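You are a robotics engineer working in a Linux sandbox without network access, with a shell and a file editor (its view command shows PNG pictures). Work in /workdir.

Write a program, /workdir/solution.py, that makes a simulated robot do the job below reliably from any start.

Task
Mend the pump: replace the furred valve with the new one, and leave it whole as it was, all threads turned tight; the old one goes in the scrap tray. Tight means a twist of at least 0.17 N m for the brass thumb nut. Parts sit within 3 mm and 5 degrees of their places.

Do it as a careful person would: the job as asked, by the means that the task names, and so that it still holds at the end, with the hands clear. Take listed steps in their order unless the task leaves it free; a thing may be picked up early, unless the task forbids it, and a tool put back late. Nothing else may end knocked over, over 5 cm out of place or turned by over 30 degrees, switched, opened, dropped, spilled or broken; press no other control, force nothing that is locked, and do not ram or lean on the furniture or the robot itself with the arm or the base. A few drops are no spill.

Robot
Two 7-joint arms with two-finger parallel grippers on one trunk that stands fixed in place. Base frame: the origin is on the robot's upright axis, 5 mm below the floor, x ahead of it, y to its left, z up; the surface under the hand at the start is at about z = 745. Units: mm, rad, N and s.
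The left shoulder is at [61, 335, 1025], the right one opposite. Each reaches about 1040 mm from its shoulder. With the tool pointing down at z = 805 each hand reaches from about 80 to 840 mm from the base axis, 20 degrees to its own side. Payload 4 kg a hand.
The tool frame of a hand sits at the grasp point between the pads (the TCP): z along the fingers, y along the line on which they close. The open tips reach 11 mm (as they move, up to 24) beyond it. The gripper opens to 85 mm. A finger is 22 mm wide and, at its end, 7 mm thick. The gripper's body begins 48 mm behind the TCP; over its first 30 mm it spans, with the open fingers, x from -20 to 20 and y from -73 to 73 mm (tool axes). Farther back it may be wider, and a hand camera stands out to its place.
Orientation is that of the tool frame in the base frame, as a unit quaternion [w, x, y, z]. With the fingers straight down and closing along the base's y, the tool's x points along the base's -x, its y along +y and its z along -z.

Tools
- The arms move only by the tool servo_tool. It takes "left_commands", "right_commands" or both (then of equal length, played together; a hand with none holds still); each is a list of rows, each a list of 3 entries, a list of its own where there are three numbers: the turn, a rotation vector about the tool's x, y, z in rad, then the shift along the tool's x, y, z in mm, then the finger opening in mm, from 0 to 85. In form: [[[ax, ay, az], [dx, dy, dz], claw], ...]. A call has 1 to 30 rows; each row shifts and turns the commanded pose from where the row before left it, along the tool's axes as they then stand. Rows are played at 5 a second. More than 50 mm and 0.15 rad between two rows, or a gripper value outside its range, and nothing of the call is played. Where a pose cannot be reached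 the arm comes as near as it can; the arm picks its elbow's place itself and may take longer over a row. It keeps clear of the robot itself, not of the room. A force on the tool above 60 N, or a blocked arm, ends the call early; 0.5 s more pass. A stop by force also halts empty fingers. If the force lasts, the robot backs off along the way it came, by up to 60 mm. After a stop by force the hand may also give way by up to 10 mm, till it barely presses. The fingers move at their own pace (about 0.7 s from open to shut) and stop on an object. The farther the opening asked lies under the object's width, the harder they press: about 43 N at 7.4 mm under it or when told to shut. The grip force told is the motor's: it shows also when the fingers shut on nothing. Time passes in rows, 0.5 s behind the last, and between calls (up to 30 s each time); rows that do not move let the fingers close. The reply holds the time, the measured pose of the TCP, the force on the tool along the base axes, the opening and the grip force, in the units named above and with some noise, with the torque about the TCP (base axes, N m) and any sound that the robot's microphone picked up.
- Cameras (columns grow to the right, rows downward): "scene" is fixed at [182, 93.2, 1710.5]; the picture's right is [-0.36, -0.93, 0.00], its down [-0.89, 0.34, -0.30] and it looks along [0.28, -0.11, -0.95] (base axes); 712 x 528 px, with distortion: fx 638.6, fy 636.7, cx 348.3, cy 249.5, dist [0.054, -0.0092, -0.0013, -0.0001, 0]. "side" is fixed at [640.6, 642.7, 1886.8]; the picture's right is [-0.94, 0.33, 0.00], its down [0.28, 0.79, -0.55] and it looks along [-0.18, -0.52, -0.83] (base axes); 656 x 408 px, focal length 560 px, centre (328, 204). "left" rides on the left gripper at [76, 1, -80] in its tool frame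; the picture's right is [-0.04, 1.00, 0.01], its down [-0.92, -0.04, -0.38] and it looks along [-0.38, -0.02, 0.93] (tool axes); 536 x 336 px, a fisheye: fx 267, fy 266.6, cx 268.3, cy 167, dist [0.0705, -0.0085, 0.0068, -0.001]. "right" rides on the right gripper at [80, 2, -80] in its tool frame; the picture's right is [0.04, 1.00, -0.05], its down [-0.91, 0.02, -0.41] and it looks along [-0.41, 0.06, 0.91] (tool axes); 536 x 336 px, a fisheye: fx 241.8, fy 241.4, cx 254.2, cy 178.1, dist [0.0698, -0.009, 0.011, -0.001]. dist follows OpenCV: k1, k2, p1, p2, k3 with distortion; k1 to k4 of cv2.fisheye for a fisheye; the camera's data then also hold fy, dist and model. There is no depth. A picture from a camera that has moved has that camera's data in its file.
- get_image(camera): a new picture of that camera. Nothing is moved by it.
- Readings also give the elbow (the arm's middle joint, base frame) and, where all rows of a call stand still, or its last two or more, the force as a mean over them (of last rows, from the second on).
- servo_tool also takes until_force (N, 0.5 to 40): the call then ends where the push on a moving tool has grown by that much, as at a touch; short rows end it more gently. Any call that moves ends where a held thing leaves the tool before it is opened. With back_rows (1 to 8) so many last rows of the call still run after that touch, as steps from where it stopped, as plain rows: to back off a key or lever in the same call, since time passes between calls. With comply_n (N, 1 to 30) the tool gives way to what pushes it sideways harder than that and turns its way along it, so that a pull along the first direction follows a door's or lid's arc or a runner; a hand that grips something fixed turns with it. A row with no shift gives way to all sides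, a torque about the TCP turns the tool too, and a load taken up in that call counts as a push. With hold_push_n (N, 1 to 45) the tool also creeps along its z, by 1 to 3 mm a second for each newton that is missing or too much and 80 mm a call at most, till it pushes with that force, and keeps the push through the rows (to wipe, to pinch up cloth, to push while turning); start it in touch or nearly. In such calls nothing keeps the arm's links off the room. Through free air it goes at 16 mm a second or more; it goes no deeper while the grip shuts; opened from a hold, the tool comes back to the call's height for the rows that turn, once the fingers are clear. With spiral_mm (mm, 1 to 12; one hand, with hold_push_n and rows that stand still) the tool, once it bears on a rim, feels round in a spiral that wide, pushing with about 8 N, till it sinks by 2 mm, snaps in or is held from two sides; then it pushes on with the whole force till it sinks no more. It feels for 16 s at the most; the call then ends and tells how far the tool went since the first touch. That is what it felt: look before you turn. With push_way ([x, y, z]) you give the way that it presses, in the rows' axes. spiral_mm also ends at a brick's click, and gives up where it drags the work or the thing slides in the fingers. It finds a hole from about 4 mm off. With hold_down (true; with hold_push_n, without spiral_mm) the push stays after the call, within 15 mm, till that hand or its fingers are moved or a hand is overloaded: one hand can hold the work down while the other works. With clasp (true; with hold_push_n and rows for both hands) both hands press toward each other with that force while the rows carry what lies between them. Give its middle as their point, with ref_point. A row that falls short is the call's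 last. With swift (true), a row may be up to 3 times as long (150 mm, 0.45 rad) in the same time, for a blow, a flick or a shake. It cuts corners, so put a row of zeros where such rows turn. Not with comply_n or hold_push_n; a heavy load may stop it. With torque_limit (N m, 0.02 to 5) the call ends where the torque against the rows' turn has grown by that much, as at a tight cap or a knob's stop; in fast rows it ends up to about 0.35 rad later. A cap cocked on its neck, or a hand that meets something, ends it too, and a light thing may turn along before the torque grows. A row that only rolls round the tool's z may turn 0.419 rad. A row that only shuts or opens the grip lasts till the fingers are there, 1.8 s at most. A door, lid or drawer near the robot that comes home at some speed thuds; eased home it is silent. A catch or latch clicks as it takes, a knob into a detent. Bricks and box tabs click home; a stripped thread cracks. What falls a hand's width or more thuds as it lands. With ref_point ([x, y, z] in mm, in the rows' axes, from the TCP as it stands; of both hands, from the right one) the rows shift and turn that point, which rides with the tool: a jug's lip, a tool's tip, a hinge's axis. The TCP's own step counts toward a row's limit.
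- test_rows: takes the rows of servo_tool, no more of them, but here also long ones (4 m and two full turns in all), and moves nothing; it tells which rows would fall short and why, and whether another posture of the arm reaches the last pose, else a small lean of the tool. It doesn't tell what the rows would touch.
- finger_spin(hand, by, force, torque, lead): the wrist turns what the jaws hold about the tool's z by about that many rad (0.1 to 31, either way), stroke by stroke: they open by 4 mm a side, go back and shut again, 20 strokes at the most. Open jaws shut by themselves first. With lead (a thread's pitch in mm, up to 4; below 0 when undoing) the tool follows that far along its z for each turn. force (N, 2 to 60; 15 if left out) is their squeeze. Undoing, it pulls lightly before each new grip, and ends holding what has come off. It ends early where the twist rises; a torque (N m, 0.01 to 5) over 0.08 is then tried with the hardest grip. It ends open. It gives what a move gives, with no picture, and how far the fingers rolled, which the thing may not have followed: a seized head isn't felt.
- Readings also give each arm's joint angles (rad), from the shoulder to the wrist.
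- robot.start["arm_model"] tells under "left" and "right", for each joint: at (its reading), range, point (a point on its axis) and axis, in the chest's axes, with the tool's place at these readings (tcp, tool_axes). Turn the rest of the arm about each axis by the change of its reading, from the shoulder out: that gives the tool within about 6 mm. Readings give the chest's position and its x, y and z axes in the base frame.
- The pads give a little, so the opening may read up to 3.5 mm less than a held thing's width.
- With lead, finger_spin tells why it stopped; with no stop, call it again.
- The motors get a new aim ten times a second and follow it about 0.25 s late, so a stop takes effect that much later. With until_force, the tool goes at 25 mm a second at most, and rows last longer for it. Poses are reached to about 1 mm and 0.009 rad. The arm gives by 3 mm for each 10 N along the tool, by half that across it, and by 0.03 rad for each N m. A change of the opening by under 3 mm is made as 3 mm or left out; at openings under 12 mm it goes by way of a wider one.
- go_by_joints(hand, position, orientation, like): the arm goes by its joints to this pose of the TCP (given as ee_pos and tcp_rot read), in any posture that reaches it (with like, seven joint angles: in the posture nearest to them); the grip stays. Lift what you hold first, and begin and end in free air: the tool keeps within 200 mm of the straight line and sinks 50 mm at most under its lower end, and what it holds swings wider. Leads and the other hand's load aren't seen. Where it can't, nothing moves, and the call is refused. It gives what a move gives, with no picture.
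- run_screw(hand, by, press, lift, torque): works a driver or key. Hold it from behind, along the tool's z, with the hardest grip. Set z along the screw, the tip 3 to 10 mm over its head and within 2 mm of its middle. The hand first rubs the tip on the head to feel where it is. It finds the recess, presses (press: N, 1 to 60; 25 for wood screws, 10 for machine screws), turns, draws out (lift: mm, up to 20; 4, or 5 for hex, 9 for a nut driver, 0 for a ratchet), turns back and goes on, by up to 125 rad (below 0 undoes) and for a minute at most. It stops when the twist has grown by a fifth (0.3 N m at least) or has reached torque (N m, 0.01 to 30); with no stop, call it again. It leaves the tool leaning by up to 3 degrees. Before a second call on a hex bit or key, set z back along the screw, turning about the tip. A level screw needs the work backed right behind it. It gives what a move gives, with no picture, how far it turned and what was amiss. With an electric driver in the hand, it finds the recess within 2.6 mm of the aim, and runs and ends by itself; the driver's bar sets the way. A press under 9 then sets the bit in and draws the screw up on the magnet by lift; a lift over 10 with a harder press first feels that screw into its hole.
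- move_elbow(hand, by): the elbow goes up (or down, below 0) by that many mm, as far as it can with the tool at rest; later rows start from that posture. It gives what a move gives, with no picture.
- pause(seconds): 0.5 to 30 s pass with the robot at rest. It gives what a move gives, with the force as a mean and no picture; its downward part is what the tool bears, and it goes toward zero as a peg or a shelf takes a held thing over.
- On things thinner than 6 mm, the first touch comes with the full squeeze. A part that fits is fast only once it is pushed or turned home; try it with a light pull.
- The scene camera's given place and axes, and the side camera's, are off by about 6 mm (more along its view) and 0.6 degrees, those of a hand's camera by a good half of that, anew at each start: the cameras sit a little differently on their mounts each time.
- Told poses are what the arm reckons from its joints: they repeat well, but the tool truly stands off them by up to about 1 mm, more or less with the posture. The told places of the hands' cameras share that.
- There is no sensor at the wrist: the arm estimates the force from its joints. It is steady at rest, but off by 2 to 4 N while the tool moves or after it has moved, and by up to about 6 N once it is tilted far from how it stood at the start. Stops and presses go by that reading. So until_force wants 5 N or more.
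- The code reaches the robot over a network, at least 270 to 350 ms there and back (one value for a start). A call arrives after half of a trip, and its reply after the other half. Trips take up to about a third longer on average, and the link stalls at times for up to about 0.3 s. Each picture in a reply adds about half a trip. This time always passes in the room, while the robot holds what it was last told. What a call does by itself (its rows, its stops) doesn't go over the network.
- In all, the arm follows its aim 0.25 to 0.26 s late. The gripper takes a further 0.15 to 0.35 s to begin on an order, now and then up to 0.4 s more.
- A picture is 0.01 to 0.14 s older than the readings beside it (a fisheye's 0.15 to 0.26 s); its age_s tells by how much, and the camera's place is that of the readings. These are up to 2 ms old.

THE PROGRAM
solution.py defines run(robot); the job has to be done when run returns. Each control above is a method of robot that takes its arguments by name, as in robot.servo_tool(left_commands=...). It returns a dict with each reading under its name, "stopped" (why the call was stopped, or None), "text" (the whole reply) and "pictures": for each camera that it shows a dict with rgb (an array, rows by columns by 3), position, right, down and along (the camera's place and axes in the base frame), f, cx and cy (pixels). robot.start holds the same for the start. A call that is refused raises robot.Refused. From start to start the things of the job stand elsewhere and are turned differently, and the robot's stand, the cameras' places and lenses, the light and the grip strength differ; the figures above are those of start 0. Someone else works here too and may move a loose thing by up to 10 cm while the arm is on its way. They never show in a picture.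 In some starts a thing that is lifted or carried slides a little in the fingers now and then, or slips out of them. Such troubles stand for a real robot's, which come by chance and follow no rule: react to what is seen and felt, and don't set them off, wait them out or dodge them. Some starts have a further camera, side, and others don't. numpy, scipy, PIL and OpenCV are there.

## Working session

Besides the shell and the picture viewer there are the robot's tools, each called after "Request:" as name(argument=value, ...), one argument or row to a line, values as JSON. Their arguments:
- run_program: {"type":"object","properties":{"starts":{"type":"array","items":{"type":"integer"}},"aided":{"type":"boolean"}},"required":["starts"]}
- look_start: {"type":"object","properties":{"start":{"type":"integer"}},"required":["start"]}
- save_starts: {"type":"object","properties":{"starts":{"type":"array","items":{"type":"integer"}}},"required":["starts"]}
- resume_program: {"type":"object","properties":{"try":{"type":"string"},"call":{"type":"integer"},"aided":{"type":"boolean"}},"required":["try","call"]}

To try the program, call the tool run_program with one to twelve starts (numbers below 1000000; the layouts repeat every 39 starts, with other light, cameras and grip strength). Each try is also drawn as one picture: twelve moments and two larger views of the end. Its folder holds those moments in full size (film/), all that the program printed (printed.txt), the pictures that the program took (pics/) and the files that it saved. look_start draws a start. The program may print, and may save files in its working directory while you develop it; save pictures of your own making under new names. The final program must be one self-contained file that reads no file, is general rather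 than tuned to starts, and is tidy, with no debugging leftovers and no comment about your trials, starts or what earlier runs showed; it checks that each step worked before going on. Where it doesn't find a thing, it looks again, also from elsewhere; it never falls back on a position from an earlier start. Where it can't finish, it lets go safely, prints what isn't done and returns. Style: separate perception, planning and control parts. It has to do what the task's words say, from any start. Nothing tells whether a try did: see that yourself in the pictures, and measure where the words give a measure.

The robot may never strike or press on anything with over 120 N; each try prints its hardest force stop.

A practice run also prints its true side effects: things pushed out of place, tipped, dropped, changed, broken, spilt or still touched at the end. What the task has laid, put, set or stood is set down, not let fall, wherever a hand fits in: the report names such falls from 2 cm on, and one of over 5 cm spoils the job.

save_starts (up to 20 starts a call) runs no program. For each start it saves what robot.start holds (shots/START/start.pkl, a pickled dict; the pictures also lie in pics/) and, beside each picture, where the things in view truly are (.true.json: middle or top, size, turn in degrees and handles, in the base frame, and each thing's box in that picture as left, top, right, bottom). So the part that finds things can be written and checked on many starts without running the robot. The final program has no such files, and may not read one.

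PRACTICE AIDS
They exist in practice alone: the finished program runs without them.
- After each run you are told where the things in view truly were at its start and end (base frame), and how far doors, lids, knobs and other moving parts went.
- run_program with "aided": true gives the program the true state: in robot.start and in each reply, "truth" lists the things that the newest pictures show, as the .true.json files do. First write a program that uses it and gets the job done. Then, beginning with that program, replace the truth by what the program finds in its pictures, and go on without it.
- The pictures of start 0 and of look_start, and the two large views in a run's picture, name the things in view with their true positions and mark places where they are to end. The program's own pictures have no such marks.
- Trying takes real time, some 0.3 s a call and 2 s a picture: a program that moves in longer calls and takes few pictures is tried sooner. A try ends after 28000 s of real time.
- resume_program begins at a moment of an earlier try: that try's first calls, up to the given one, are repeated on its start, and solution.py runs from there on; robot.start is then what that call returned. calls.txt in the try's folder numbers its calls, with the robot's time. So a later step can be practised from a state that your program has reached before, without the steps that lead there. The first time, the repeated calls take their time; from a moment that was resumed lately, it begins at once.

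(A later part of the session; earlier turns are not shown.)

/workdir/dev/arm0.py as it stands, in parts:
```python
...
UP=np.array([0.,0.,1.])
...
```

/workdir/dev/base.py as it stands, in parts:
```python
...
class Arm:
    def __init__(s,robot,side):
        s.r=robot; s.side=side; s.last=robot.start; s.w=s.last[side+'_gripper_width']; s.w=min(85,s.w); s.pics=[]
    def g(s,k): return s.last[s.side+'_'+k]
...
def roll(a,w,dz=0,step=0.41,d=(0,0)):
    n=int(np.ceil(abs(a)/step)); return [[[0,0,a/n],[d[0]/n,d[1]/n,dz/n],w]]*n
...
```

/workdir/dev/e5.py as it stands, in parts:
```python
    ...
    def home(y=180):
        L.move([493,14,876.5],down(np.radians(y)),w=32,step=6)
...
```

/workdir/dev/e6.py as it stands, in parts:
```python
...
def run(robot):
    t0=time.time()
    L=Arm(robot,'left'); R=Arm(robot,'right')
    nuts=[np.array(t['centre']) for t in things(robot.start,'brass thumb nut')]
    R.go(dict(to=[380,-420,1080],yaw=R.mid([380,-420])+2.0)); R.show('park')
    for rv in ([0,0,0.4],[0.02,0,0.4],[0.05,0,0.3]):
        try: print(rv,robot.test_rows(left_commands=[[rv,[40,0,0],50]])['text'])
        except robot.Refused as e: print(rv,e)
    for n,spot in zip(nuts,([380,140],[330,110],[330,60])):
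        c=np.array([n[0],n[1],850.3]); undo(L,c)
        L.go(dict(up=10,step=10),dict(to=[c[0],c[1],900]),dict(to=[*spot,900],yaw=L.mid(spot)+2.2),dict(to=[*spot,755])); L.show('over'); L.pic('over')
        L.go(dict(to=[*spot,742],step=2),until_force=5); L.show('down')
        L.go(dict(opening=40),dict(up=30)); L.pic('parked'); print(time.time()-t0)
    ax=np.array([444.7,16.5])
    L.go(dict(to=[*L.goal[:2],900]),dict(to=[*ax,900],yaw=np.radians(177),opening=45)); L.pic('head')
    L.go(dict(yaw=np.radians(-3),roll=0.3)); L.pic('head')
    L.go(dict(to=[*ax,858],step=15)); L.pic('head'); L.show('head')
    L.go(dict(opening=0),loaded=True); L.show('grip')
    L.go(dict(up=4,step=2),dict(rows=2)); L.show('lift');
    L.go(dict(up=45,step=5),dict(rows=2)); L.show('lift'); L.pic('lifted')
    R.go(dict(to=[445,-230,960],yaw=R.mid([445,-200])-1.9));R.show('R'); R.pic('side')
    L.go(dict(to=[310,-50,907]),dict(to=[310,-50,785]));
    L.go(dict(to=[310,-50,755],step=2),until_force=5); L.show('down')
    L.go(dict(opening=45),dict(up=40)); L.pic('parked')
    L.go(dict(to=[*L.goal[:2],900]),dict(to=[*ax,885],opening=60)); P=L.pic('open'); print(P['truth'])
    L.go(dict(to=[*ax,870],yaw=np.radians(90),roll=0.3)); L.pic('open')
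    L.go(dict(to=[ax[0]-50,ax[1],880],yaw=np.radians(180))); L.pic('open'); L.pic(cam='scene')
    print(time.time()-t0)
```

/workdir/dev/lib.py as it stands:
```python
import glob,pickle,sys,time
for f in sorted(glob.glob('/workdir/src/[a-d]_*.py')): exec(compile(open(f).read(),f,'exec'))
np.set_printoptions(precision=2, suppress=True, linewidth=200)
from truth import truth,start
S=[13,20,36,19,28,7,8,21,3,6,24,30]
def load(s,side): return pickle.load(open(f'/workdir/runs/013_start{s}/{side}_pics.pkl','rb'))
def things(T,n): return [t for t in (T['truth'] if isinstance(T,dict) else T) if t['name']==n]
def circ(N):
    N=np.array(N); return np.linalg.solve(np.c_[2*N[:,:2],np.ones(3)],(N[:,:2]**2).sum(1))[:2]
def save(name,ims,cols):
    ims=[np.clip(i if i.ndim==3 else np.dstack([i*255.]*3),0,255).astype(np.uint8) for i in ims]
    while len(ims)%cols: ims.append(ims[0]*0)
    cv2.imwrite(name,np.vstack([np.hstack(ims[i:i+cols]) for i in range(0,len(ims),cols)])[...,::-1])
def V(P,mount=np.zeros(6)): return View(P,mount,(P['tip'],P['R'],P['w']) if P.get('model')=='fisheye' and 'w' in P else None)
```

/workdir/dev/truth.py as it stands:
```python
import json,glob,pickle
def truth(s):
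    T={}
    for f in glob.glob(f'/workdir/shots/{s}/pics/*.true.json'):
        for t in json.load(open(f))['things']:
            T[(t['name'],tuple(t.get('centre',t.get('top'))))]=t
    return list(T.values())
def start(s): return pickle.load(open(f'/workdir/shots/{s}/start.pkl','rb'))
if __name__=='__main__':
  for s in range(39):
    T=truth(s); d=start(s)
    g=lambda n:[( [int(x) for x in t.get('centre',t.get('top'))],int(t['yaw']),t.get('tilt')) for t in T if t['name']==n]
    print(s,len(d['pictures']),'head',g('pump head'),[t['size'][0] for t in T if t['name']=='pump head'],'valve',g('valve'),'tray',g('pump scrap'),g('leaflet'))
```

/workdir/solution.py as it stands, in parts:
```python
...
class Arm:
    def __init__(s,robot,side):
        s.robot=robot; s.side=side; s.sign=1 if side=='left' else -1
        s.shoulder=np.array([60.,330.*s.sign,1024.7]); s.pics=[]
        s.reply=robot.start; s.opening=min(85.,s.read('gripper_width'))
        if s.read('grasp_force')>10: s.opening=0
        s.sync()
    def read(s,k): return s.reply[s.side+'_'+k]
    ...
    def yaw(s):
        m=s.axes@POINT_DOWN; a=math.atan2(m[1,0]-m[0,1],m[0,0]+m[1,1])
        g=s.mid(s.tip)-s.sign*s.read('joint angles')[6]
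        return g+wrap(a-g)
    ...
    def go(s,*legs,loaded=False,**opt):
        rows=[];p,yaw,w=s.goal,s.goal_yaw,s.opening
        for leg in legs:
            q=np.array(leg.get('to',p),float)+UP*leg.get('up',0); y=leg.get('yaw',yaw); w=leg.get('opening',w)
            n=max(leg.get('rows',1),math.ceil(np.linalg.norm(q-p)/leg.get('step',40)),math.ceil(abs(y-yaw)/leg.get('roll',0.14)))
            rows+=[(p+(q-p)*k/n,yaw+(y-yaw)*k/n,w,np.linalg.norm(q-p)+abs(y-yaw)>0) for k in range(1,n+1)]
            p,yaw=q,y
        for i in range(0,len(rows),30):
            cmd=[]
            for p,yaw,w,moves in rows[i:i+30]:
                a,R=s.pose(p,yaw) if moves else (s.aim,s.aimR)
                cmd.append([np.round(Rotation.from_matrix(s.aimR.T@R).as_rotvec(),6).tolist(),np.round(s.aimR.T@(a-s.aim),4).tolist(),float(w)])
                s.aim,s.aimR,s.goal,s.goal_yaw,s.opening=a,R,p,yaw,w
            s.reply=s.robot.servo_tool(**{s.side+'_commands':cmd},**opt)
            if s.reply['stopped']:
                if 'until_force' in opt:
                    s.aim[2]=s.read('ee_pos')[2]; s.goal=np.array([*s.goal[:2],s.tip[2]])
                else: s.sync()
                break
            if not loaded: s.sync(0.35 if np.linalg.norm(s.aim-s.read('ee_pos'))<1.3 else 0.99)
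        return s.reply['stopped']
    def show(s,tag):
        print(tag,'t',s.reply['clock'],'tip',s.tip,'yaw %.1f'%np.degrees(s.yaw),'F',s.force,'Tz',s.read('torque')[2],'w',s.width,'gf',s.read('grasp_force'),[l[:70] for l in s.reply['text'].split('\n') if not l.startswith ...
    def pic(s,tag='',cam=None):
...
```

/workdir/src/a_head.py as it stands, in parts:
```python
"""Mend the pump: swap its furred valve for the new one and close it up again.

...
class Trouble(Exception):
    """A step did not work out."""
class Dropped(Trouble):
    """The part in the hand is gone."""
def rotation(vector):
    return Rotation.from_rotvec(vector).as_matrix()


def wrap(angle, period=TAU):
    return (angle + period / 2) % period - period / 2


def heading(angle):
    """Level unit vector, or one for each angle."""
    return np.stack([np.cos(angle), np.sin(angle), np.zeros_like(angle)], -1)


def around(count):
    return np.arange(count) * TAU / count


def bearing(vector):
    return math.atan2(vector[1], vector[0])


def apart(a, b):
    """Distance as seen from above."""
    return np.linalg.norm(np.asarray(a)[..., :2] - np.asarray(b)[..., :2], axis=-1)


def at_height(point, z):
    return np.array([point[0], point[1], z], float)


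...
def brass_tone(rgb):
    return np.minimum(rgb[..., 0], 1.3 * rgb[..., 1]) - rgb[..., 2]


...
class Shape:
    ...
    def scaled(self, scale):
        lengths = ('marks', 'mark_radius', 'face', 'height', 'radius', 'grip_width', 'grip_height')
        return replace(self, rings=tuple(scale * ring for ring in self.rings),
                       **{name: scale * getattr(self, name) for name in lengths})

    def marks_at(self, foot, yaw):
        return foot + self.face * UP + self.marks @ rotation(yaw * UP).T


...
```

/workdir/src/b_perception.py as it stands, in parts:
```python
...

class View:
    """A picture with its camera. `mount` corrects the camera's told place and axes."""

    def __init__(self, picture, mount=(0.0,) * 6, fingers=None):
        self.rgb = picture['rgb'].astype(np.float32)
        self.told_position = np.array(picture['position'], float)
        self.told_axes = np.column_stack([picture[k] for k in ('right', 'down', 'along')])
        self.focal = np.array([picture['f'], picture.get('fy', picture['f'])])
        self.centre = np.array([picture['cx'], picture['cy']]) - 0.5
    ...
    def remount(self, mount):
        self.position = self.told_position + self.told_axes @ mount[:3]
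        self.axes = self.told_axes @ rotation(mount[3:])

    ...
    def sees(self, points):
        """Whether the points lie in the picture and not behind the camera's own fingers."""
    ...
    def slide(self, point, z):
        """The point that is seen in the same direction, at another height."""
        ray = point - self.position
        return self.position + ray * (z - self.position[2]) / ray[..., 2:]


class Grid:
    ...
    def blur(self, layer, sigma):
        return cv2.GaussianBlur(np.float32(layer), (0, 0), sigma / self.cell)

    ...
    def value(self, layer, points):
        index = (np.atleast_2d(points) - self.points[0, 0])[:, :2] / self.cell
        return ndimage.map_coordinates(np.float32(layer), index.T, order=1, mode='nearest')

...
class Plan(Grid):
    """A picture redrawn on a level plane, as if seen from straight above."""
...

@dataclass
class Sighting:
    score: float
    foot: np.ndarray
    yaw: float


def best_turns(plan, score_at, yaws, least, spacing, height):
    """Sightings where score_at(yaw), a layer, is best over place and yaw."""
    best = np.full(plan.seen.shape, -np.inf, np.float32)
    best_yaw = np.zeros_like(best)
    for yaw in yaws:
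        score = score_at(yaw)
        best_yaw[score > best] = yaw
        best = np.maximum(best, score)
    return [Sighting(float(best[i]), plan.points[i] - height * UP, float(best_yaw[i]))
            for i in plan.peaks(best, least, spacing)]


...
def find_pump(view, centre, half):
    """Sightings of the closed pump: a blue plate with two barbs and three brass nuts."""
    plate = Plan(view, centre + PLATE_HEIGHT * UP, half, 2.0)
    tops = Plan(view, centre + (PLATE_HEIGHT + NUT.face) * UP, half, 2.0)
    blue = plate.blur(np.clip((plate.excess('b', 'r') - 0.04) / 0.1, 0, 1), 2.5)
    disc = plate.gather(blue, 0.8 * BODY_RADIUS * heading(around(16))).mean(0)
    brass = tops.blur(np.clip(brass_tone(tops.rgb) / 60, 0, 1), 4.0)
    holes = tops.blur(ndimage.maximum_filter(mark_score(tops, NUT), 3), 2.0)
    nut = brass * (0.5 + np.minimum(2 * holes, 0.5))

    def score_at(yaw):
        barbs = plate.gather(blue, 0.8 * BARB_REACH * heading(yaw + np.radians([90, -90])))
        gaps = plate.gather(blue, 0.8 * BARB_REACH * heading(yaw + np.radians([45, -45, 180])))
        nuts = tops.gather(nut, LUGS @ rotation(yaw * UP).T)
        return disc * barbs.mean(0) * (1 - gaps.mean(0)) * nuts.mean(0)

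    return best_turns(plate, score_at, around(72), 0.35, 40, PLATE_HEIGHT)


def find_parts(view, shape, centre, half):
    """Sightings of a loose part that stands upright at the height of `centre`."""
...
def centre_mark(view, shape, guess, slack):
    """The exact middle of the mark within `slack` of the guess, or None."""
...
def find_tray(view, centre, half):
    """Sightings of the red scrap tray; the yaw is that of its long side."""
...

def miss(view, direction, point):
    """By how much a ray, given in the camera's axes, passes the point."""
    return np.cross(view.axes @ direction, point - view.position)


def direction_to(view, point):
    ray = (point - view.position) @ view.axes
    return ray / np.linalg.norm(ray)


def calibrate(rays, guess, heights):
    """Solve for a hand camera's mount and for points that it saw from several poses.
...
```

```bash
cd /workdir/dev && cat > t4.py <<'EOF'
from lib import *
ims=[]
for s,cam in ((20,'scene'),(91,'scene'),(7,'left'),(8,'left'),(33,'left'),(11,'left'),(17,'left'),(35,'scene')):
    T=truth(s); d=start(s); ax=circ([t['centre'] for t in things(T,'brass thumb nut')][:3])
    ims.append(Plan(View(d['pictures'][cam]),np.array([*ax,850]),100,1).rgb)
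for s,cam in ((0,'left'),(1,'right'),(3,'scene'),(5,'side'),(11,'left'),(15,'left'),(19,'left'),(34,'right')):
    T=truth(s); d=start(s); ax=circ([t['centre'] for t in things(T,'brass thumb nut')][:3]); tr=things(T,'pump scrap')[0]['top']
    v=View(d['pictures'][cam]); b=[x for x in find_tray(v,ROUGH_BENCH,400) if apart(x.foot,tr)>40][0]; print(s,b.foot,apart(b.foot,ax))
    ims.append(Plan(v,b.foot+20*UP,200,2).rgb)
save('m0.png',ims,8)
EOF
python3 t4.py; cat > t5.py <<'EOF'
from lib import *
M={}
for s in S:
  for side in ('left','right'):
    Ps=[P for P in load(s,side) if P['tag'] in('over','survey','knob','w30','tray')]
    T=truth(s); N=np.array([[*t['centre'][:2],t['foot_top_z'][1]] for t in things(T,'brass thumb nut')][:3],float)
    rays=[]; miss_=0
    for P in Ps:
        v=V(P)
        for i in range(3):
            if not v.sees(N[i]): continue
            m=centre_mark(v,NUT,N[i],12)
            if m is not None: rays.append((v,i,direction_to(v,m)))
            else: miss_+=1
    t0=time.time()
    m,pts,e=calibrate(rays,N+[2,-2,3],{})
    knob=[P for P in Ps if P['tag']=='knob'][0]['tip'][2]; dk=knob-things(T,'pump head')[0]['foot_top_z'][1]
    z0=(pts-N)[:,2].mean()
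    m,pts,e=calibrate(rays,N+[2,-2,3],{0:pts[0,2]-z0+dk})
    sc=apart(pts,circ(pts))[0]/48.3; st=(things(T,'pump head')[0]['foot_top_z'][1]-things(T,'valve')[0]['foot_top_z'][0])/136.2
    M[s,side]=m,pts,sc
    print(f'{s:2d}',side[0],len(rays),miss_,'rms %.2f max %.2f'%(np.sqrt((e**2).mean()),e.max()),'z0 %.1f dk %.1f'%(z0,dk),'sc %.3f %.3f %.3f'%(sc,st,things(T,'pump head')[0]['size'][0]/135),np.round((pts-N)[:,:2].ravel(),1),np.round(m[:3],1),np.round(np.degrees(m[3:]),1))
pickle.dump(M,open('mounts.pkl','wb'))
EOF
python3 t5.py
```

```text
0 [934. 402. 745.] 622.925109888103
1 [853. 522. 745.] 654.4759210569076
3 [919. 522. 745.] 575.0481034138629
5 [ 472. -222.  745.] 173.88332107474636
11 [856. 411. 745.] 663.6749978714481
15 [958. 369. 745.] 604.8028019444291
19 [994. 114. 745.] 600.602332233355
34 [991. 372. 745.] 745.0423699777136
13 l 20 1 rms 0.22 max 0.40 z0 0.1 dk 0.8 sc 1.031 1.028 1.030 [-0.2  0.3 -0.4  0.4 -0.4  0.2] [-0.5  1.4 -0.5] [-0.3 -0.2 -0.5]
13 r 18 1 rms 0.24 max 0.59 z0 1.4 dk 0.2 sc 1.013 1.028 1.030 [-0.9 -0.1  0.6 -0.  -0.   1.1] [0.1 1.2 2.2] [ 0.2 -0.1  0. ]
20 l 16 4 rms 0.34 max 0.77 z0 7.2 dk -0.6 sc 1.042 1.028 1.030 [ 0.9  0.5 -0.8  0.9 -0.  -0.3] [ 3.7 -3.5  3.9] [0.1 0.3 0. ]
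20 r 15 4 rms 0.30 max 0.60 z0 2.1 dk -1.2 sc 1.024 1.028 1.030 [-0.6 -0.4 -0.7 -0.1 -0.4 -0. ] [-1.5 -2.6  0.6] [ 0.4  0.2 -0.1]
36 l 17 2 rms 0.21 max 0.46 z0 3.6 dk 0.2 sc 1.003 0.999 1.007 [-0.4  0.4  0.4 -0.5  0.3 -0.2] [ 1.4 -0.1  3.7] [ 0.5 -0.2 -0.2]
36 r 18 1 rms 0.24 max 0.43 z0 0.0 dk 0.3 sc 1.024 0.999 1.007 [ 0.7  0.7 -0.3  0.5 -0.1 -0.9] [-3.8  3.8  1.5] [-0.  -0.4 -0.1]
19 l 19 0 rms 0.15 max 0.28 z0 -1.3 dk 0.7 sc 1.008 1.006 1.007 [ 0.4  0.2  1.3  0.5  0.8 -0.1] [ 0.6  1.3 -1.3] [0.3 0.3 0. ]
19 r 21 0 rms 0.17 max 0.31 z0 -3.6 dk 0.0 sc 1.005 1.006 1.007 [-0.5  0.3  0.1 -0.3  0.3 -0.7] [-0.6  1.9 -3.4] [ 0.3 -0.1 -0.1]
28 l 18 2 rms 0.20 max 0.40 z0 -1.2 dk 0.2 sc 1.027 1.028 1.030 [ 0.3  1.  -0.7  0.2  0.5  0.1] [-2.6  1.1 -0.8] [-0.3  0.2 -0.1]
28 r 18 1 rms 0.22 max 0.43 z0 3.0 dk -0.4 sc 1.032 1.028 1.030 [-0.3  1.5 -1.8  1.2 -0.7  0.8] [-2.7  1.9  4.6] [-0.2 -0.1 -0.1]
 7 l 19 0 rms 0.16 max 0.28 z0 2.8 dk -0.2 sc 0.976 0.977 0.978 [ 1.2 -0.4  0.2  0.5  0.4  0.1] [ 1.6 -3.1  1.5] [ 0.2 -0.  -0. ]
 7 r 23 0 rms 0.37 max 1.64 z0 2.8 dk -1.0 sc 0.971 0.977 0.978 [-0.3 -0.7 -0.8 -0.  -0.7 -0.1] [0.6 0.7 4.5] [-0.1 -0.1 -0.4]
 8 l 19 0 rms 0.22 max 0.55 z0 3.1 dk -0.3 sc 0.957 0.962 0.956 [-0.1 -0.5 -0.1 -0.4 -0.1 -0.6] [ 0.1 -4.6  0.8] [ 0.3 -0.4  0.1]
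 8 r 19 0 rms 0.21 max 0.39 z0 5.2 dk -0.3 sc 0.962 0.962 0.956 [ 0.6 -1.3  0.3 -0.6  0.1 -1.1] [-2.3  1.   6. ] [-0.1  0.  -0. ]
21 l 18 1 rms 0.22 max 0.46 z0 0.9 dk -0.4 sc 1.008 1.013 1.015 [-0.  -0.2  0.5 -0.2 -0.1  0.4] [ 4.  -1.5  0.3] [ 0.2 -0.  -0. ]
21 r 20 2 rms 0.23 max 0.70 z0 -9.4 dk -0.3 sc 1.013 1.013 1.015 [-0.3 -0.2 -0.4 -0.6 -0.5 -0.1] [ 1.   2.5 -9.6] [ 0.1  0.1 -0.3]
 3 l 19 1 rms 0.50 max 1.25 z0 3.6 dk 0.6 sc 0.993 0.999 1.000 [0.8 1.8 0.9 1.4 0.3 1.3] [ 1.1 -2.4  1.8] [-0.6  0.1 -0.1]
 3 r 19 0 rms 0.30 max 0.59 z0 -2.0 dk -0.6 sc 0.990 0.999 1.000 [ 0.2  0.1  0.6  0.  -0.1  0. ] [-1.7  1.4 -1.4] [-0.1  0.  -0.1]
 6 l 19 0 rms 0.21 max 0.41 z0 3.1 dk 0.2 sc 0.996 0.991 0.993 [ 0.8  0.6 -0.2 -0.   0.1  0.1] [-2.7 -2.3  1.7] [-0.5 -0.1  0.2]
 6 r 19 0 rms 0.26 max 0.61 z0 -3.9 dk 0.1 sc 0.990 0.991 0.993 [ 0.4  1.1 -0.3 -0.   0.3  0.5] [-1.4 -0.1 -4.4] [0.  0.  0.1]
24 l 21 0 rms 0.23 max 0.48 z0 4.2 dk -0.2 sc 1.006 1.006 1.007 [ 0.6 -0.3 -0.1 -0.5  0.1 -0.2] [ 0.8 -1.3  4.5] [-0.2 -0.3  0.2]
24 r 19 0 rms 0.30 max 0.56 z0 -2.7 dk -0.8 sc 1.008 1.006 1.007 [ 0.6 -0.1 -0.3 -0.1 -0.1  0.1] [-5.1 -0.4 -2.3] [-0.3 -0.2 -0.1]
30 l 17 2 rms 0.20 max 0.42 z0 4.6 dk 0.7 sc 0.993 0.977 0.985 [ 0.8 -0.3  0.4  0.6 -0.1 -0.7] [ 0.1 -0.2  2.8] [-0.3 -0.1 -0.2]
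30 r 18 1 rms 0.48 max 1.20 z0 3.8 dk 1.1 sc 0.983 0.977 0.985 [ 0.   0.6 -0.2  0.   0.6 -0.4] [2.2 0.7 2.9] [-0.5  0.1 -0.1]
```

View /workdir/dev/m0.png

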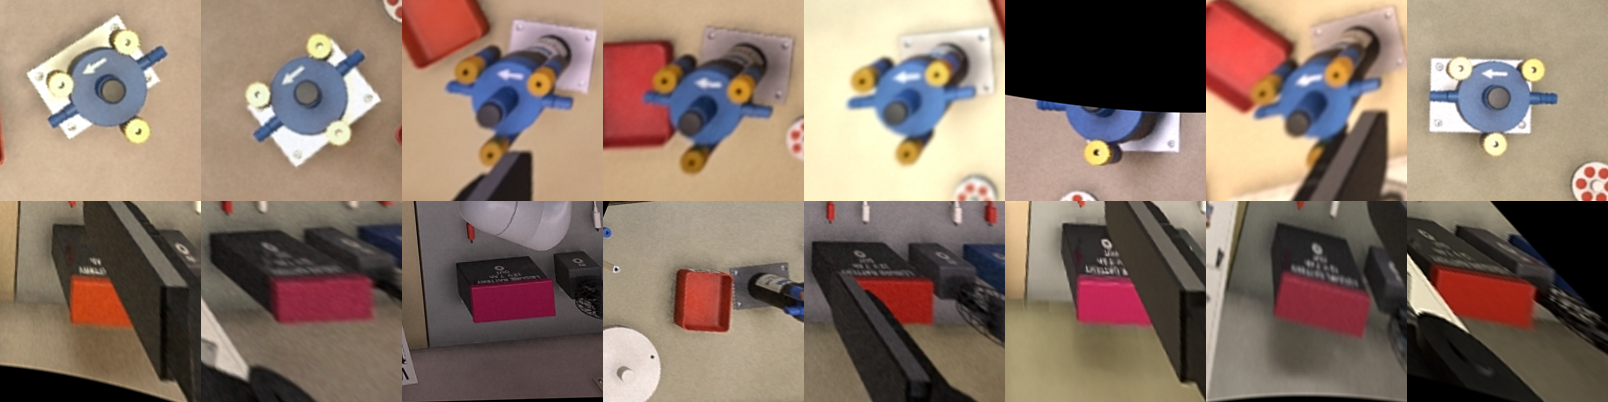

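```bash
cd /workdir && cat >> src/b_perception.py <<'EOF'
def triangulate(rays):
    """The point nearest to the rays (view, a point on the ray) and their widest miss."""
    across = [np.cross(np.eye(3), view.axes @ direction_to(view, point)) for view, point in rays]
    offsets = [a @ view.position for a, (view, _) in zip(across, rays)]
    point = np.linalg.lstsq(np.vstack(across), np.concatenate(offsets), rcond=None)[0]
    return point, max(np.linalg.norm(a @ point - b) for a, b in zip(across, offsets))


def fit_pattern(pattern, points, yaw=0.0):
    """Origin and yaw that lay a level pattern on the points. A lone point keeps `yaw`."""
    if len(points) > 1:
        a, b = ((p - p.mean(0))[:, :2] @ [1, 1j] for p in (pattern, points))
        yaw = float(np.angle(np.vdot(a, b)))
    return (points - pattern @ rotation(yaw * UP).T).mean(0), yaw


def measure_marks(view, shape, foot, yaw, slack):
    """{index: place} of those marks of a part that show whole, near where they should be."""
    guesses = shape.marks_at(foot, yaw)
    found = {i: centre_mark(view, shape, guess, slack)
             for i, guess in enumerate(guesses) if view.sees(guess)}
    return {i: point for i, point in found.items() if point is not None}


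class BenchMap(Grid):
    """Where the bench round the pump is bare."""

    def __init__(self, pump_foot):
        super().__init__(pump_foot, 400.0, 2.0)
        self.pump_foot = pump_foot
        self.looks = np.zeros(self.points.shape[:2])
        self.bare_looks = np.zeros_like(self.looks)

    def add(self, view):
        """The bench is the largest stretch of one smooth colour. New looks weigh most."""
        plan = Plan(view, self.pump_foot, 400.0, 2.0)
        seen = plan.seen & (apart(plan.points, view.position)
                            < 1.6 * (view.position[2] - self.pump_foot[2]))
        for height, radius in ((30, 40), (60, 45), (80, 66), (100, 72), (120, 64)):
            seen &= apart(view.slide(plan.points, self.pump_foot[2] + height), self.pump_foot) > radius
        logs = np.log(plan.blur(plan.rgb, 2.0) + 15)
        light, colour = logs[..., 1], logs[..., ::2] - logs[..., 1:2]
        slope = (np.hypot(*np.gradient(light, plan.cell))
                 + 2 * np.hypot(*np.gradient(colour, plan.cell, axis=(0, 1))).max(-1))
        labels, count = ndimage.label(ndimage.binary_opening(seen & (slope < 0.02), iterations=2))
        if not count:
            return
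        largest = labels == 1 + np.argmax(np.bincount(labels.ravel())[1:])
        like = np.linalg.norm(colour - np.median(colour[largest], 0), axis=-1) < 0.1
        like &= abs(light - np.median(light[largest])) < 0.5
        index = np.arange(count + 1)
        kept = (ndimage.mean(like, labels, index) > 0.6) & (np.bincount(labels.ravel()) > 400)
        bare = ndimage.binary_closing(kept[labels] & (labels > 0), iterations=2)
        self.looks[seen] = 0.7 * self.looks[seen] + 1
        self.bare_looks[seen] = 0.7 * self.bare_looks[seen] + bare[seen]

    def room(self):
        """For each cell, how far the bare bench reaches round it; below 0 off the bare bench."""
        bare = self.bare_looks > 0.6 * self.looks
        return self.cell * (ndimage.distance_transform_edt(bare) - ndimage.distance_transform_edt(~bare))


EOF
cd dev && cat > t6.py <<'EOF'
from lib import *
M=pickle.load(open('mounts.pkl','rb')); ims=[]
for s in S:
  for side in ('left','right'):
    m,pts,sc=M[s,side]; T=truth(s); z=things(T,'valve')[0]['foot_top_z'][0]
    B=BenchMap(np.array([*circ(pts),z])); acc=0; n=0
    for P in load(s,side):
        if P['tag'] in ('over','survey'):
            v=V(P,m); B.add(v); p=Plan(v,B.pump_foot,400,2); acc=acc+p.rgb*p.seen[...,None]; n=n+p.seen[...,None]
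    im=acc/np.maximum(n,1); r=B.room(); im[(r>0)&(r<=3)]=(0,255,0); im[(r>78)&(r<=81)]=(0,0,255)
    ims.append(cv2.resize(im,(320,320),interpolation=cv2.INTER_AREA))
save('m0.png',ims,6)
for s in S:
  for side in ('left','right'):
    m,pts,sc=M[s,side]; o=''
    for P in load(s,side):
        if P['tag'] in ('valve high','valve','grip','held'):
            t=things(P,'valve')[0]; f=np.array([*t['centre'][:2],t['foot_top_z'][0]]); sh=NEW_VALVE.scaled(sc); v=V(P,m)
            if P['tag'][0]=='v':
                c=find_parts(v,sh,f,200); x=c[0]; yaw=x.yaw
                o+='| %.2f F%.2f N%.2f O%.2f H%.2f '%(x.score,c[1].score if len(c)>1 else 0,*[max([0]+[y.score for y in find_parts(v,k.scaled(sc),f,200)]) for k in (NUT,OLD_VALVE,HEAD)])
            else: o+='|'
            mk=measure_marks(v,sh,f,yaw,3)
            if mk: p,y=fit_pattern(sh.marks[list(mk)],np.array(list(mk.values())),yaw); o+='%d %.1f %.1f %.0f'%(len(mk),*(p-f)[:2],np.degrees(wrap(y-np.radians(t['yaw']+30),TAU/6)))
    if o: print(s,o)
EOF
python3 t6.py
```

```text
13 | 0.38 F0.00 N0.63 O0.00 H0.00 6 0.3 -0.5 1| 0.43 F0.00 N0.27 O0.00 H0.00 5 0.3 -0.7 1|1 1.3 -0.7 1|2 1.5 -0.6 1|1 1.0 -0.5 2
20 | 0.43 F0.00 N0.00 O0.12 H0.00 6 -0.0 0.9 0| 0.44 F0.00 N0.28 O0.00 H0.00 5 -0.1 0.5 0|2 0.6 -0.2 -0|2 -0.1 -0.9 -1|2 0.0 -0.7 -1
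36 | 0.45 F0.00 N0.26 O0.00 H0.00 6 -2.0 0.1 -0| 0.47 F0.00 N0.00 O0.13 H0.00 5 -0.4 -0.2 -0|1 0.6 -0.1 2|1 0.6 -0.1 2|2 0.9 -0.4 -1
19 | 0.43 F0.00 N0.00 O0.00 H0.00 6 0.1 -0.7 0| 0.10 F0.00 N0.00 O0.00 H0.00 2 0.8 -0.8 0| 0.43 F0.00 N0.25 O0.00 H0.00 6 0.1 -0.3 0| 0.44 F0.00 N0.00 O0.00 H0.00 5 -0.2 -1.4 0|1 -0.1 -0.9 2|1 0.4 -1.5 2|1 0.1 -1.3 2
28 | 0.42 F0.00 N0.31 O0.12 H0.00 6 -0.6 -0.7 1| 0.45 F0.00 N0.00 O0.00 H0.00 5 -0.7 -1.1 1|1 0.3 -1.2 3|1 0.7 -1.5 3|1 0.5 -0.8 2
7 | 0.40 F0.00 N0.00 O0.00 H0.00 6 -0.8 -0.3 -0| 0.44 F0.00 N0.00 O0.00 H0.00 5 -0.6 -0.1 -0|2 -0.7 -0.6 -1|2 -0.5 -0.2 -1|2 -0.2 -0.4 0
8 | 0.39 F0.00 N0.00 O0.00 H0.00 6 -0.2 -1.2 -0| 0.41 F0.00 N0.00 O0.00 H0.00 6 0.3 -1.0 -0|2 -0.1 -1.6 2|2 0.3 -0.7 1|2 0.8 -1.3 2
21 | 0.41 F0.00 N0.00 O0.00 H0.00 6 -0.1 0.1 -0| 0.42 F0.00 N0.00 O0.00 H0.00 5 0.1 -0.0 -0|1 0.3 0.7 1|1 0.0 1.6 6|1 -1.1 1.4 6
3 | 0.38 F0.00 N0.61 O0.00 H0.00 6 -0.2 2.4 1| 0.38 F0.00 N0.00 O0.00 H0.00 5 -0.4 2.0 1|2 -0.6 2.5 -1|2 -0.4 1.8 -1|2 -0.3 1.5 -1
6 | 0.42 F0.00 N0.61 O0.00 H0.00 6 0.5 0.1 0| 0.45 F0.00 N0.00 O0.00 H0.00 4 0.8 -0.5 0|2 0.2 -1.1 0|2 1.0 -0.1 1|2 0.9 -0.9 0
24 | 0.41 F0.00 N0.00 O0.00 H0.00 6 0.1 -0.1 0| 0.43 F0.00 N0.00 O0.00 H0.00 5 0.4 -0.6 0|2 0.3 0.0 0|2 0.3 -0.6 0|2 -0.2 -0.3 0
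30 | 0.35 F0.00 N0.35 O0.00 H0.00 6 1.0 0.2 -1| 0.39 F0.00 N0.00 O0.00 H0.00 5 0.8 -0.2 -1|2 -0.2 -1.2 -2|2 0.0 -1.2 -1|2 0.7 -1.3 -1
```

View /workdir/dev/m0.png

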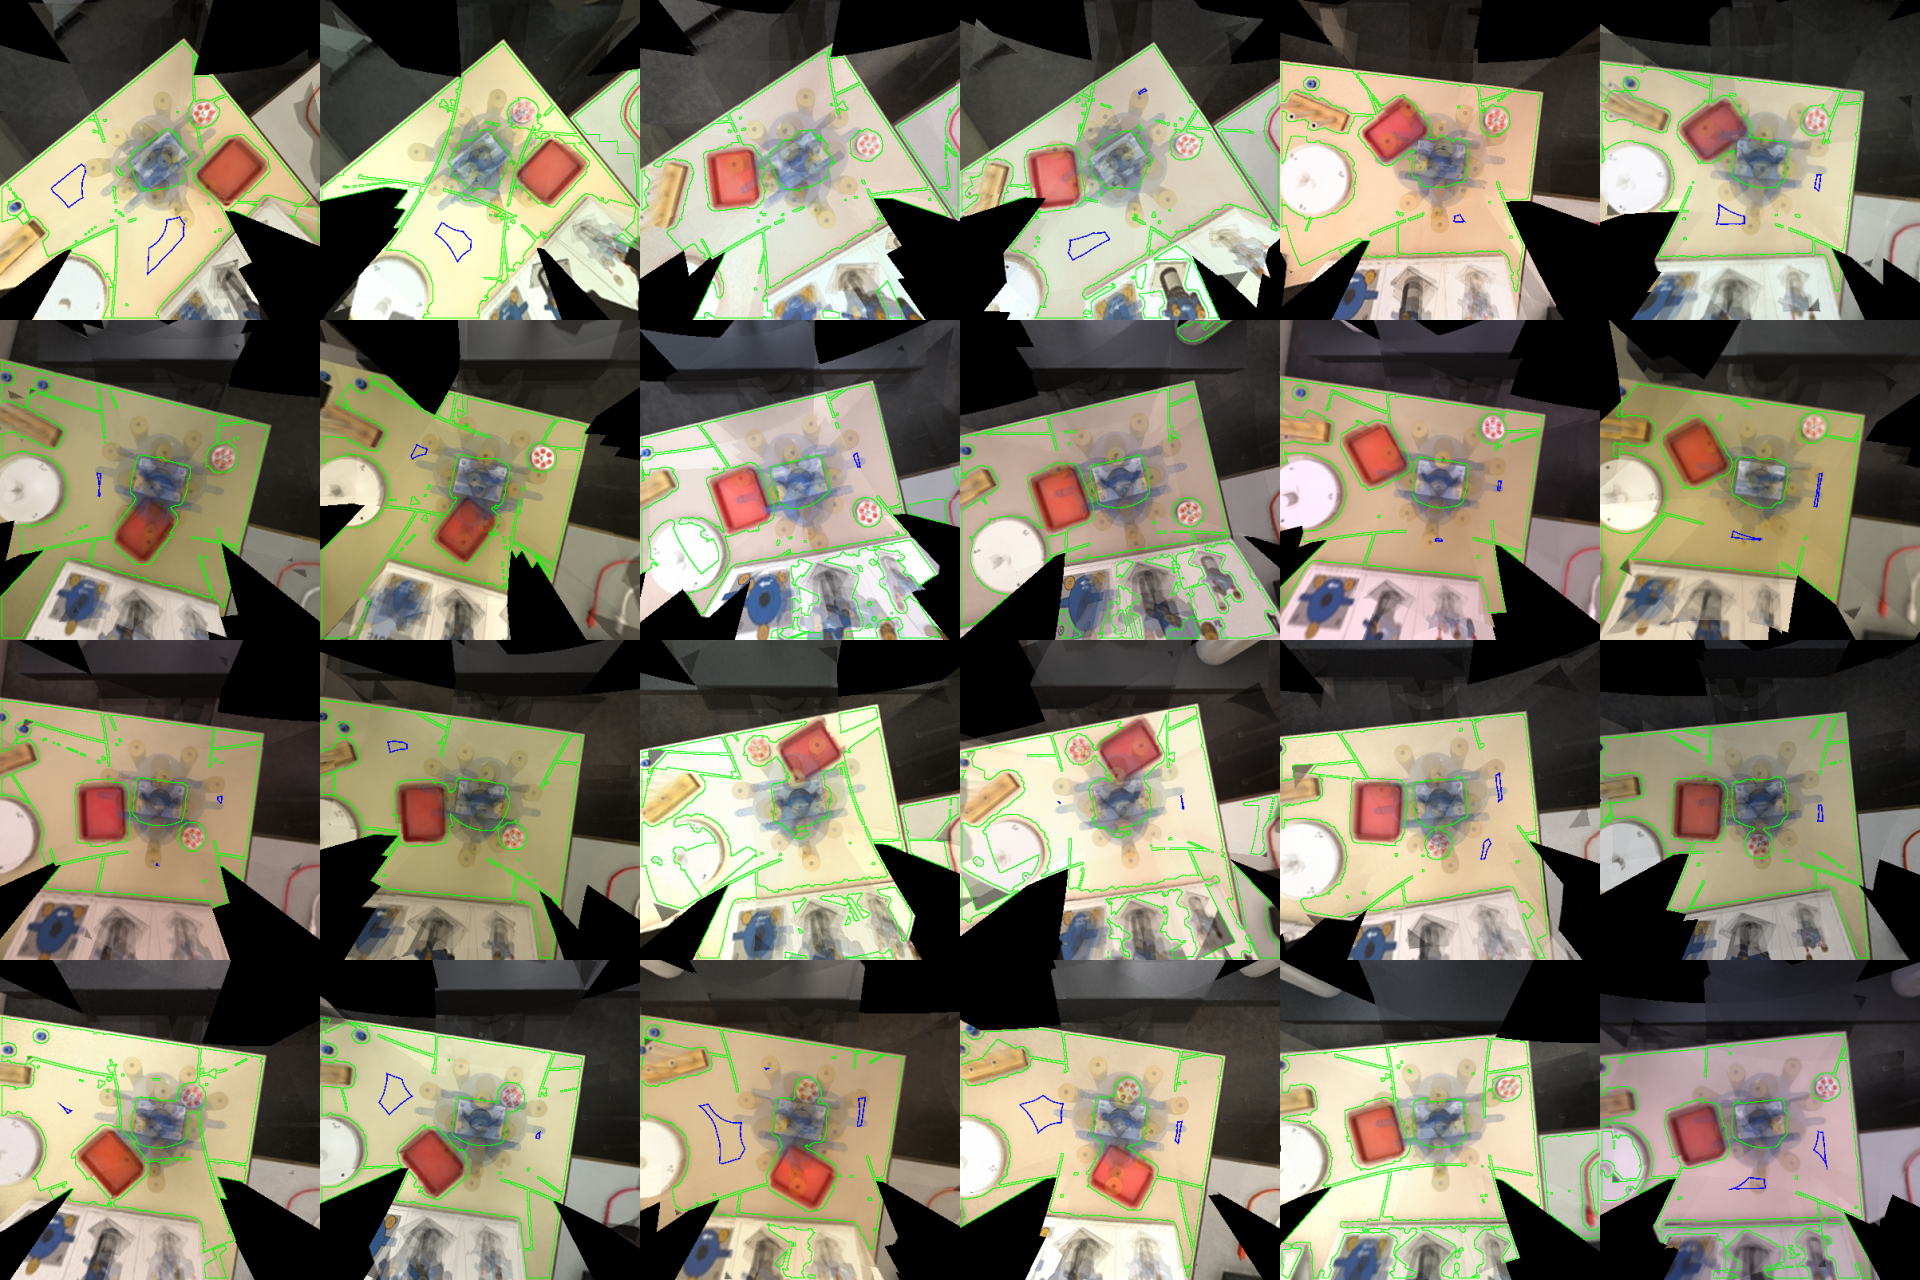

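```bash
cd /workdir && python3 - <<'EOF'
s=open('src/b_perception.py').read()
i=s.index('def miss(view'); s=s[:i]
s+='''def measure_marks(view, shape, foot, yaw, slack):
    """Rays to those marks of a part that show whole, near where they should be."""
    rays = []
    for index, guess in enumerate(shape.marks_at(foot, yaw)):
        point = centre_mark(view, shape, guess, slack) if view.sees(guess) else None
        if point is not None:
            rays.append(Ray(view, index, point))
    return rays


def misses(rays, points):
    """By how much each ray passes its point, softened so that a stray ray does little harm."""
    off = np.array([ray.miss(points[ray.index]) for ray in rays]) / RAY_SPREAD
    return (off / (1 + (off ** 2).sum(1, keepdims=True) / 4) ** 0.25).ravel()


def typical_miss(rays, points):
    return np.median([np.linalg.norm(ray.miss(points[ray.index])) for ray in rays])


def calibrate(rays, guess, felt):
    """A hand camera's mount, and the points that it saw from several poses.

    `felt` holds the heights of points that are known by touch, by their index.
    """
    def residuals(x):
        for view in {ray.view for ray in rays}:
            view.remount(x[:6] * MOUNT_SPREAD)
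        points = guess + x[6:].reshape(-1, 3)
        heights = [(points[index, 2] - z) / 0.2 for index, z in felt.items()]
        return np.concatenate([misses(rays, points), x[:6], x[6:] / 30, heights])

    x = least_squares(residuals, np.zeros(6 + guess.size)).x
    residuals(x)
    return x[:6] * MOUNT_SPREAD, guess + x[6:].reshape(-1, 3)


def fit_pose(rays, shape, guess, spread):
    """The pose of a part that suits the rays to its marks, and their typical miss.

    `spread` tells how far the guess may be off sideways and in height.
    """
    spreads = np.array([spread[0], spread[0], spread[1], 0.1, 0.1, 0.3])
    marks = shape.marks_at(np.zeros(3), guess.yaw) - shape.face * UP

    def points(x):
        step = x * spreads
        return guess.foot + shape.face * UP + step[:3] + marks @ rotation(step[3:]).T

    x = least_squares(lambda x: np.concatenate([misses(rays, points(x)), x]), np.zeros(6)).x
    step = x * spreads
    pose = Pose(guess.foot + step[:3], guess.yaw + step[5], math.hypot(*step[3:5]))
    return pose, typical_miss(rays, points(x))


def fit_lugs(points):
    """Axis, yaw and size of the pump whose nuts are at these points."""
    model, seen = ((p - p.mean(0))[:, :2] @ [1, 1j] for p in (LUGS, points))
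    factor = np.vdot(model, seen) / np.vdot(model, model)
    yaw, scale = float(np.angle(factor)), float(abs(factor))
    return (points - scale * LUGS @ rotation(yaw * UP).T).mean(0), yaw, scale


def largest_patch(mask):
    labels, count = ndimage.label(mask)
    return labels == 1 + np.argmax(np.bincount(labels.ravel())[1:]) if count else mask


class BenchMap(Grid):
    """Where the bench round the pump is bare."""

    HALF = 400.0

    def __init__(self, pump_foot):
        super().__init__(pump_foot, self.HALF, 2.0)
        self.centre = pump_foot
        self.looks = np.zeros(self.points.shape[:2])
        self.bare_looks = np.zeros_like(self.looks)

    def add(self, view, screens=()):
        """Count what has the bench's one smooth colour as bare. New looks weigh most.

        `screens` are level discs (middle, radius) that hide the bench, besides the pump.
        """
        plan = Plan(view, self.centre, self.HALF, self.cell)
        seen = ndimage.binary_erosion(plan.seen, iterations=5)
        seen &= apart(plan.points, view.position) < 1.5 * (view.position[2] - self.centre[2])
        pump = [(self.centre + height * UP, radius)
                for height, radius in ((30, 42), (60, 45), (80, 66), (100, 74), (120, 66))]
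        for middle, radius in (*pump, *screens):
            seen &= apart(view.slide(plan.points, middle[2]), middle) > radius
        logs = np.log(plan.blur(plan.rgb, 2.4) + 15)
        light, colour = logs[..., 1], logs[..., ::2] - logs[..., 1:2]
        slope = (np.hypot(*np.gradient(light, self.cell))
                 + 2 * np.hypot(*np.gradient(colour, self.cell, axis=(0, 1))).max(-1))
        smooth = ndimage.binary_opening(slope < 0.014, iterations=2)
        bench = largest_patch(smooth & seen & (light > math.log(75)))
        if not bench.any():
            return
        like = np.linalg.norm(colour - np.median(colour[bench], 0), axis=-1) < 0.12
        like &= abs(light - np.median(light[bench])) < 0.5
        labels = ndimage.label(smooth)[0]
        votes = np.bincount(labels.ravel(), (seen * (like - 0.6)).ravel())
        bare = smooth & (votes > 20)[labels]
        self.looks[seen] = 0.6 * self.looks[seen] + 1
        self.bare_looks[seen] = 0.6 * self.bare_looks[seen] + bare[seen]

    def room(self):
        """For each cell, how far bare bench reaches round it; below 0 where it is not bare."""
        bare = self.bare_looks > 0.62 * self.looks
        labels = ndimage.label(~bare, np.ones((3, 3)))[0]
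        bare |= (np.bincount(labels.ravel()) < 40)[labels]
        bare = largest_patch(ndimage.binary_opening(bare, iterations=3))
        inside, outside = (ndimage.distance_transform_edt(mask) for mask in (bare, ~bare))
        return self.cell * (inside - outside)

    def outline(self):
        """The bare bench together with the small things that stand on it."""
        return self.cell * ndimage.distance_transform_edt(self.room() > -100) > 90


'''
s=s.replace('''@dataclass
class Sighting:
    score: float
    foot: np.ndarray
    yaw: float
''','''class Ray:
    """The line of sight to a numbered point. It follows when its view is remounted."""

    def __init__(self, view, index, point):
        self.view, self.index = view, index
        direction = (point - view.position) @ view.axes
        self.direction = direction / np.linalg.norm(direction)

    def miss(self, point):
        return np.cross(self.view.axes @ self.direction, point - self.view.position)


@dataclass
class Pose:
    foot: np.ndarray        # the middle of the thing's underside
    yaw: float
    tilt: float = 0.0
    score: float = 0.0      # how clearly it was seen
''')
s=s.replace('''    return [Sighting(float(best[i]), plan.points[i] - height * UP, float(best_yaw[i]))''','''    return [Pose(plan.points[i] - height * UP, float(best_yaw[i]), score=float(best[i]))''')
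s=s.replace('''class View:''','''RAY_SPREAD = 0.3
MOUNT_SPREAD = np.array([3.5] * 3 + [0.007] * 3)


class View:''',1)
s=s.replace("around(72), 0.35, 40","around(72), 0.25, 40").replace("np.clip(brass_tone(tops.rgb) / 60, 0, 1)","np.clip(brass_tone(tops.rgb) / 45, 0, 1)")
open('src/b_perception.py','w').write(s)
EOF
cat > src/c_planning.py <<'EOF'
# ---------------------------------------------------------------------------
# Planning
# ---------------------------------------------------------------------------

TIP_LENGTH = 24.0           # from the TCP to the ends of nearly shut fingers
WRIST_LENGTH = 333.5        # from the finger ends to the wrist joint
ARM_LENGTH = 731.0          # from the shoulder to the wrist joint, just short of straight
ARM_FOLDED = 270.0
YAW_RANGE = 2.75            # either side of the wrist's middle position
POINTING_DOWN = np.diag([-1.0, 1.0, -1.0])


@dataclass
class Pump:
    """The pump as one arm has measured it."""
    foot: np.ndarray
    yaw: float
    scale: float
    nut_tops: np.ndarray

    def level(self, height):
        return self.foot[2] + self.scale * height

    def on_axis(self, height):
        return at_height(self.foot, self.level(height))

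    def columns(self, closed):
        """Upright cylinders (x, y, radius, bottom, top) that enclose the pump."""
        top = PLATE_HEIGHT + NUT.height + 3 if closed else STUD_HEIGHT
        columns = [(self.foot, BODY_RADIUS, 0, PLATE_HEIGHT)]
        columns += [(nut, LUG_RADIUS, 70, top) for nut in self.nut_tops]
        if closed:
            barbs = self.foot + (BARB_REACH - 10) * heading(self.yaw + np.radians([90, -90]))
            columns += [(barb, 12, BODY_HEIGHT, PLATE_HEIGHT) for barb in barbs]
            columns += [(self.foot, HEAD.grip_width / 2, 0, KNOB_HEIGHT)]
        return [(*place[:2], self.scale * radius, self.level(low), self.level(high))
                for place, radius, low, high in columns]


@dataclass(eq=False)
class Part:
    shape: Shape
    pose: Pose              # where it was last known to be
    fitted: bool = True     # whether it sits in the pump

    def columns(self):
        x, y, z = self.pose.foot
        return [(x, y, self.shape.radius, z, z + self.shape.face),
                (x, y, self.shape.grip_width / 2, z, z + self.shape.height)]


class Reach:
    """What one arm can get at, and how its hand has to stand there."""

    def __init__(self, side):
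        self.sign = 1 if side == 'left' else -1
        self.shoulder = np.array([60.0, 330.0 * self.sign, 1025.0])
        self.rest = np.array([300.0, 520.0 * self.sign, 1060.0])

    def span(self, tips):
        return np.linalg.norm(tips + WRIST_LENGTH * UP - self.shoulder, axis=-1)

    def shortfall(self, tips):
        """By how much the upright hand fails to reach these places."""
        span = self.span(tips)
        return np.maximum(0, np.maximum(span - ARM_LENGTH, ARM_FOLDED - span))

    def middle_yaw(self, tip):
        return bearing(tip - self.shoulder) + self.sign * math.pi

    def nearest_yaw(self, tip, yaw):
        """The yaw in the wrist's range that faces most nearly the given way."""
        middle = self.middle_yaw(tip)
        return middle + np.clip(wrap(yaw - middle), -YAW_RANGE, YAW_RANGE)

    def axes(self, tip, yaw, tilt=0.0):
        """The hand's axes. It leans away from the shoulder as far as the distance demands.

        A tilt moves the wrist to the camera's side.
        """
        way = tip - self.shoulder
        distance = np.linalg.norm(way)
        cosine = (distance ** 2 + WRIST_LENGTH ** 2 - ARM_LENGTH ** 2) / (2 * distance * WRIST_LENGTH)
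        lean = max(0.0, math.acos(-way[2] / distance) - math.acos(np.clip(cosine, -1, 1)))
        return (rotation(lean * heading(bearing(way) - math.pi / 2)) @ rotation(yaw * UP)
                @ rotation([0, -tilt, 0]) @ POINTING_DOWN)


def hand_spheres(tip, axes, opening):
    """Middles and radii of spheres that enclose fingers, wrist and camera."""
    half = opening / 2
    spheres = np.array([(0, side * y, -back, radius) for side in (1, -1) for y, back, radius in
                        ((half + 2, 10, 9), (half + 5, 30, 12), (half + 16, 55, 18), (40, 85, 22))]
                       + [(0, 0, -125, 42), (0, 0, -170, 46), (80, 0, -112, 25), (75, 0, -185, 45)])
    return tip + spheres[:, :3] @ axes.T, spheres[:, 3]


class Surroundings:
    """What a hand or a part has to keep clear of."""

    def __init__(self, bench, columns):
        self.bench, self.room = bench, bench.room()
        self.columns = np.array(columns)

    def clearance(self, tip, axes, opening):
        middles, radii = hand_spheres(tip, axes, opening)
        across = apart(middles[:, None], self.columns) - self.columns[:, 2]
        z = middles[:, 2:]
        upward = np.maximum(self.columns[:, 3] - z, z - self.columns[:, 4])
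        return (np.hypot(np.maximum(across, 0), np.maximum(upward, 0)) - radii[:, None]).min()

    def overhang(self, tip, axes, opening):
        """How far the hand reaches out over what is not bare bench."""
        middles, radii = hand_spheres(tip, axes, opening)
        return max(0.0, (radii - self.bench.value(self.room, middles)).max())

    def stance(self, reach, tip, opening, yaws, dislikes=None):
        """The best of these yaws for the hand at this place, and its cost."""
        middle = reach.middle_yaw(tip)
        options = []
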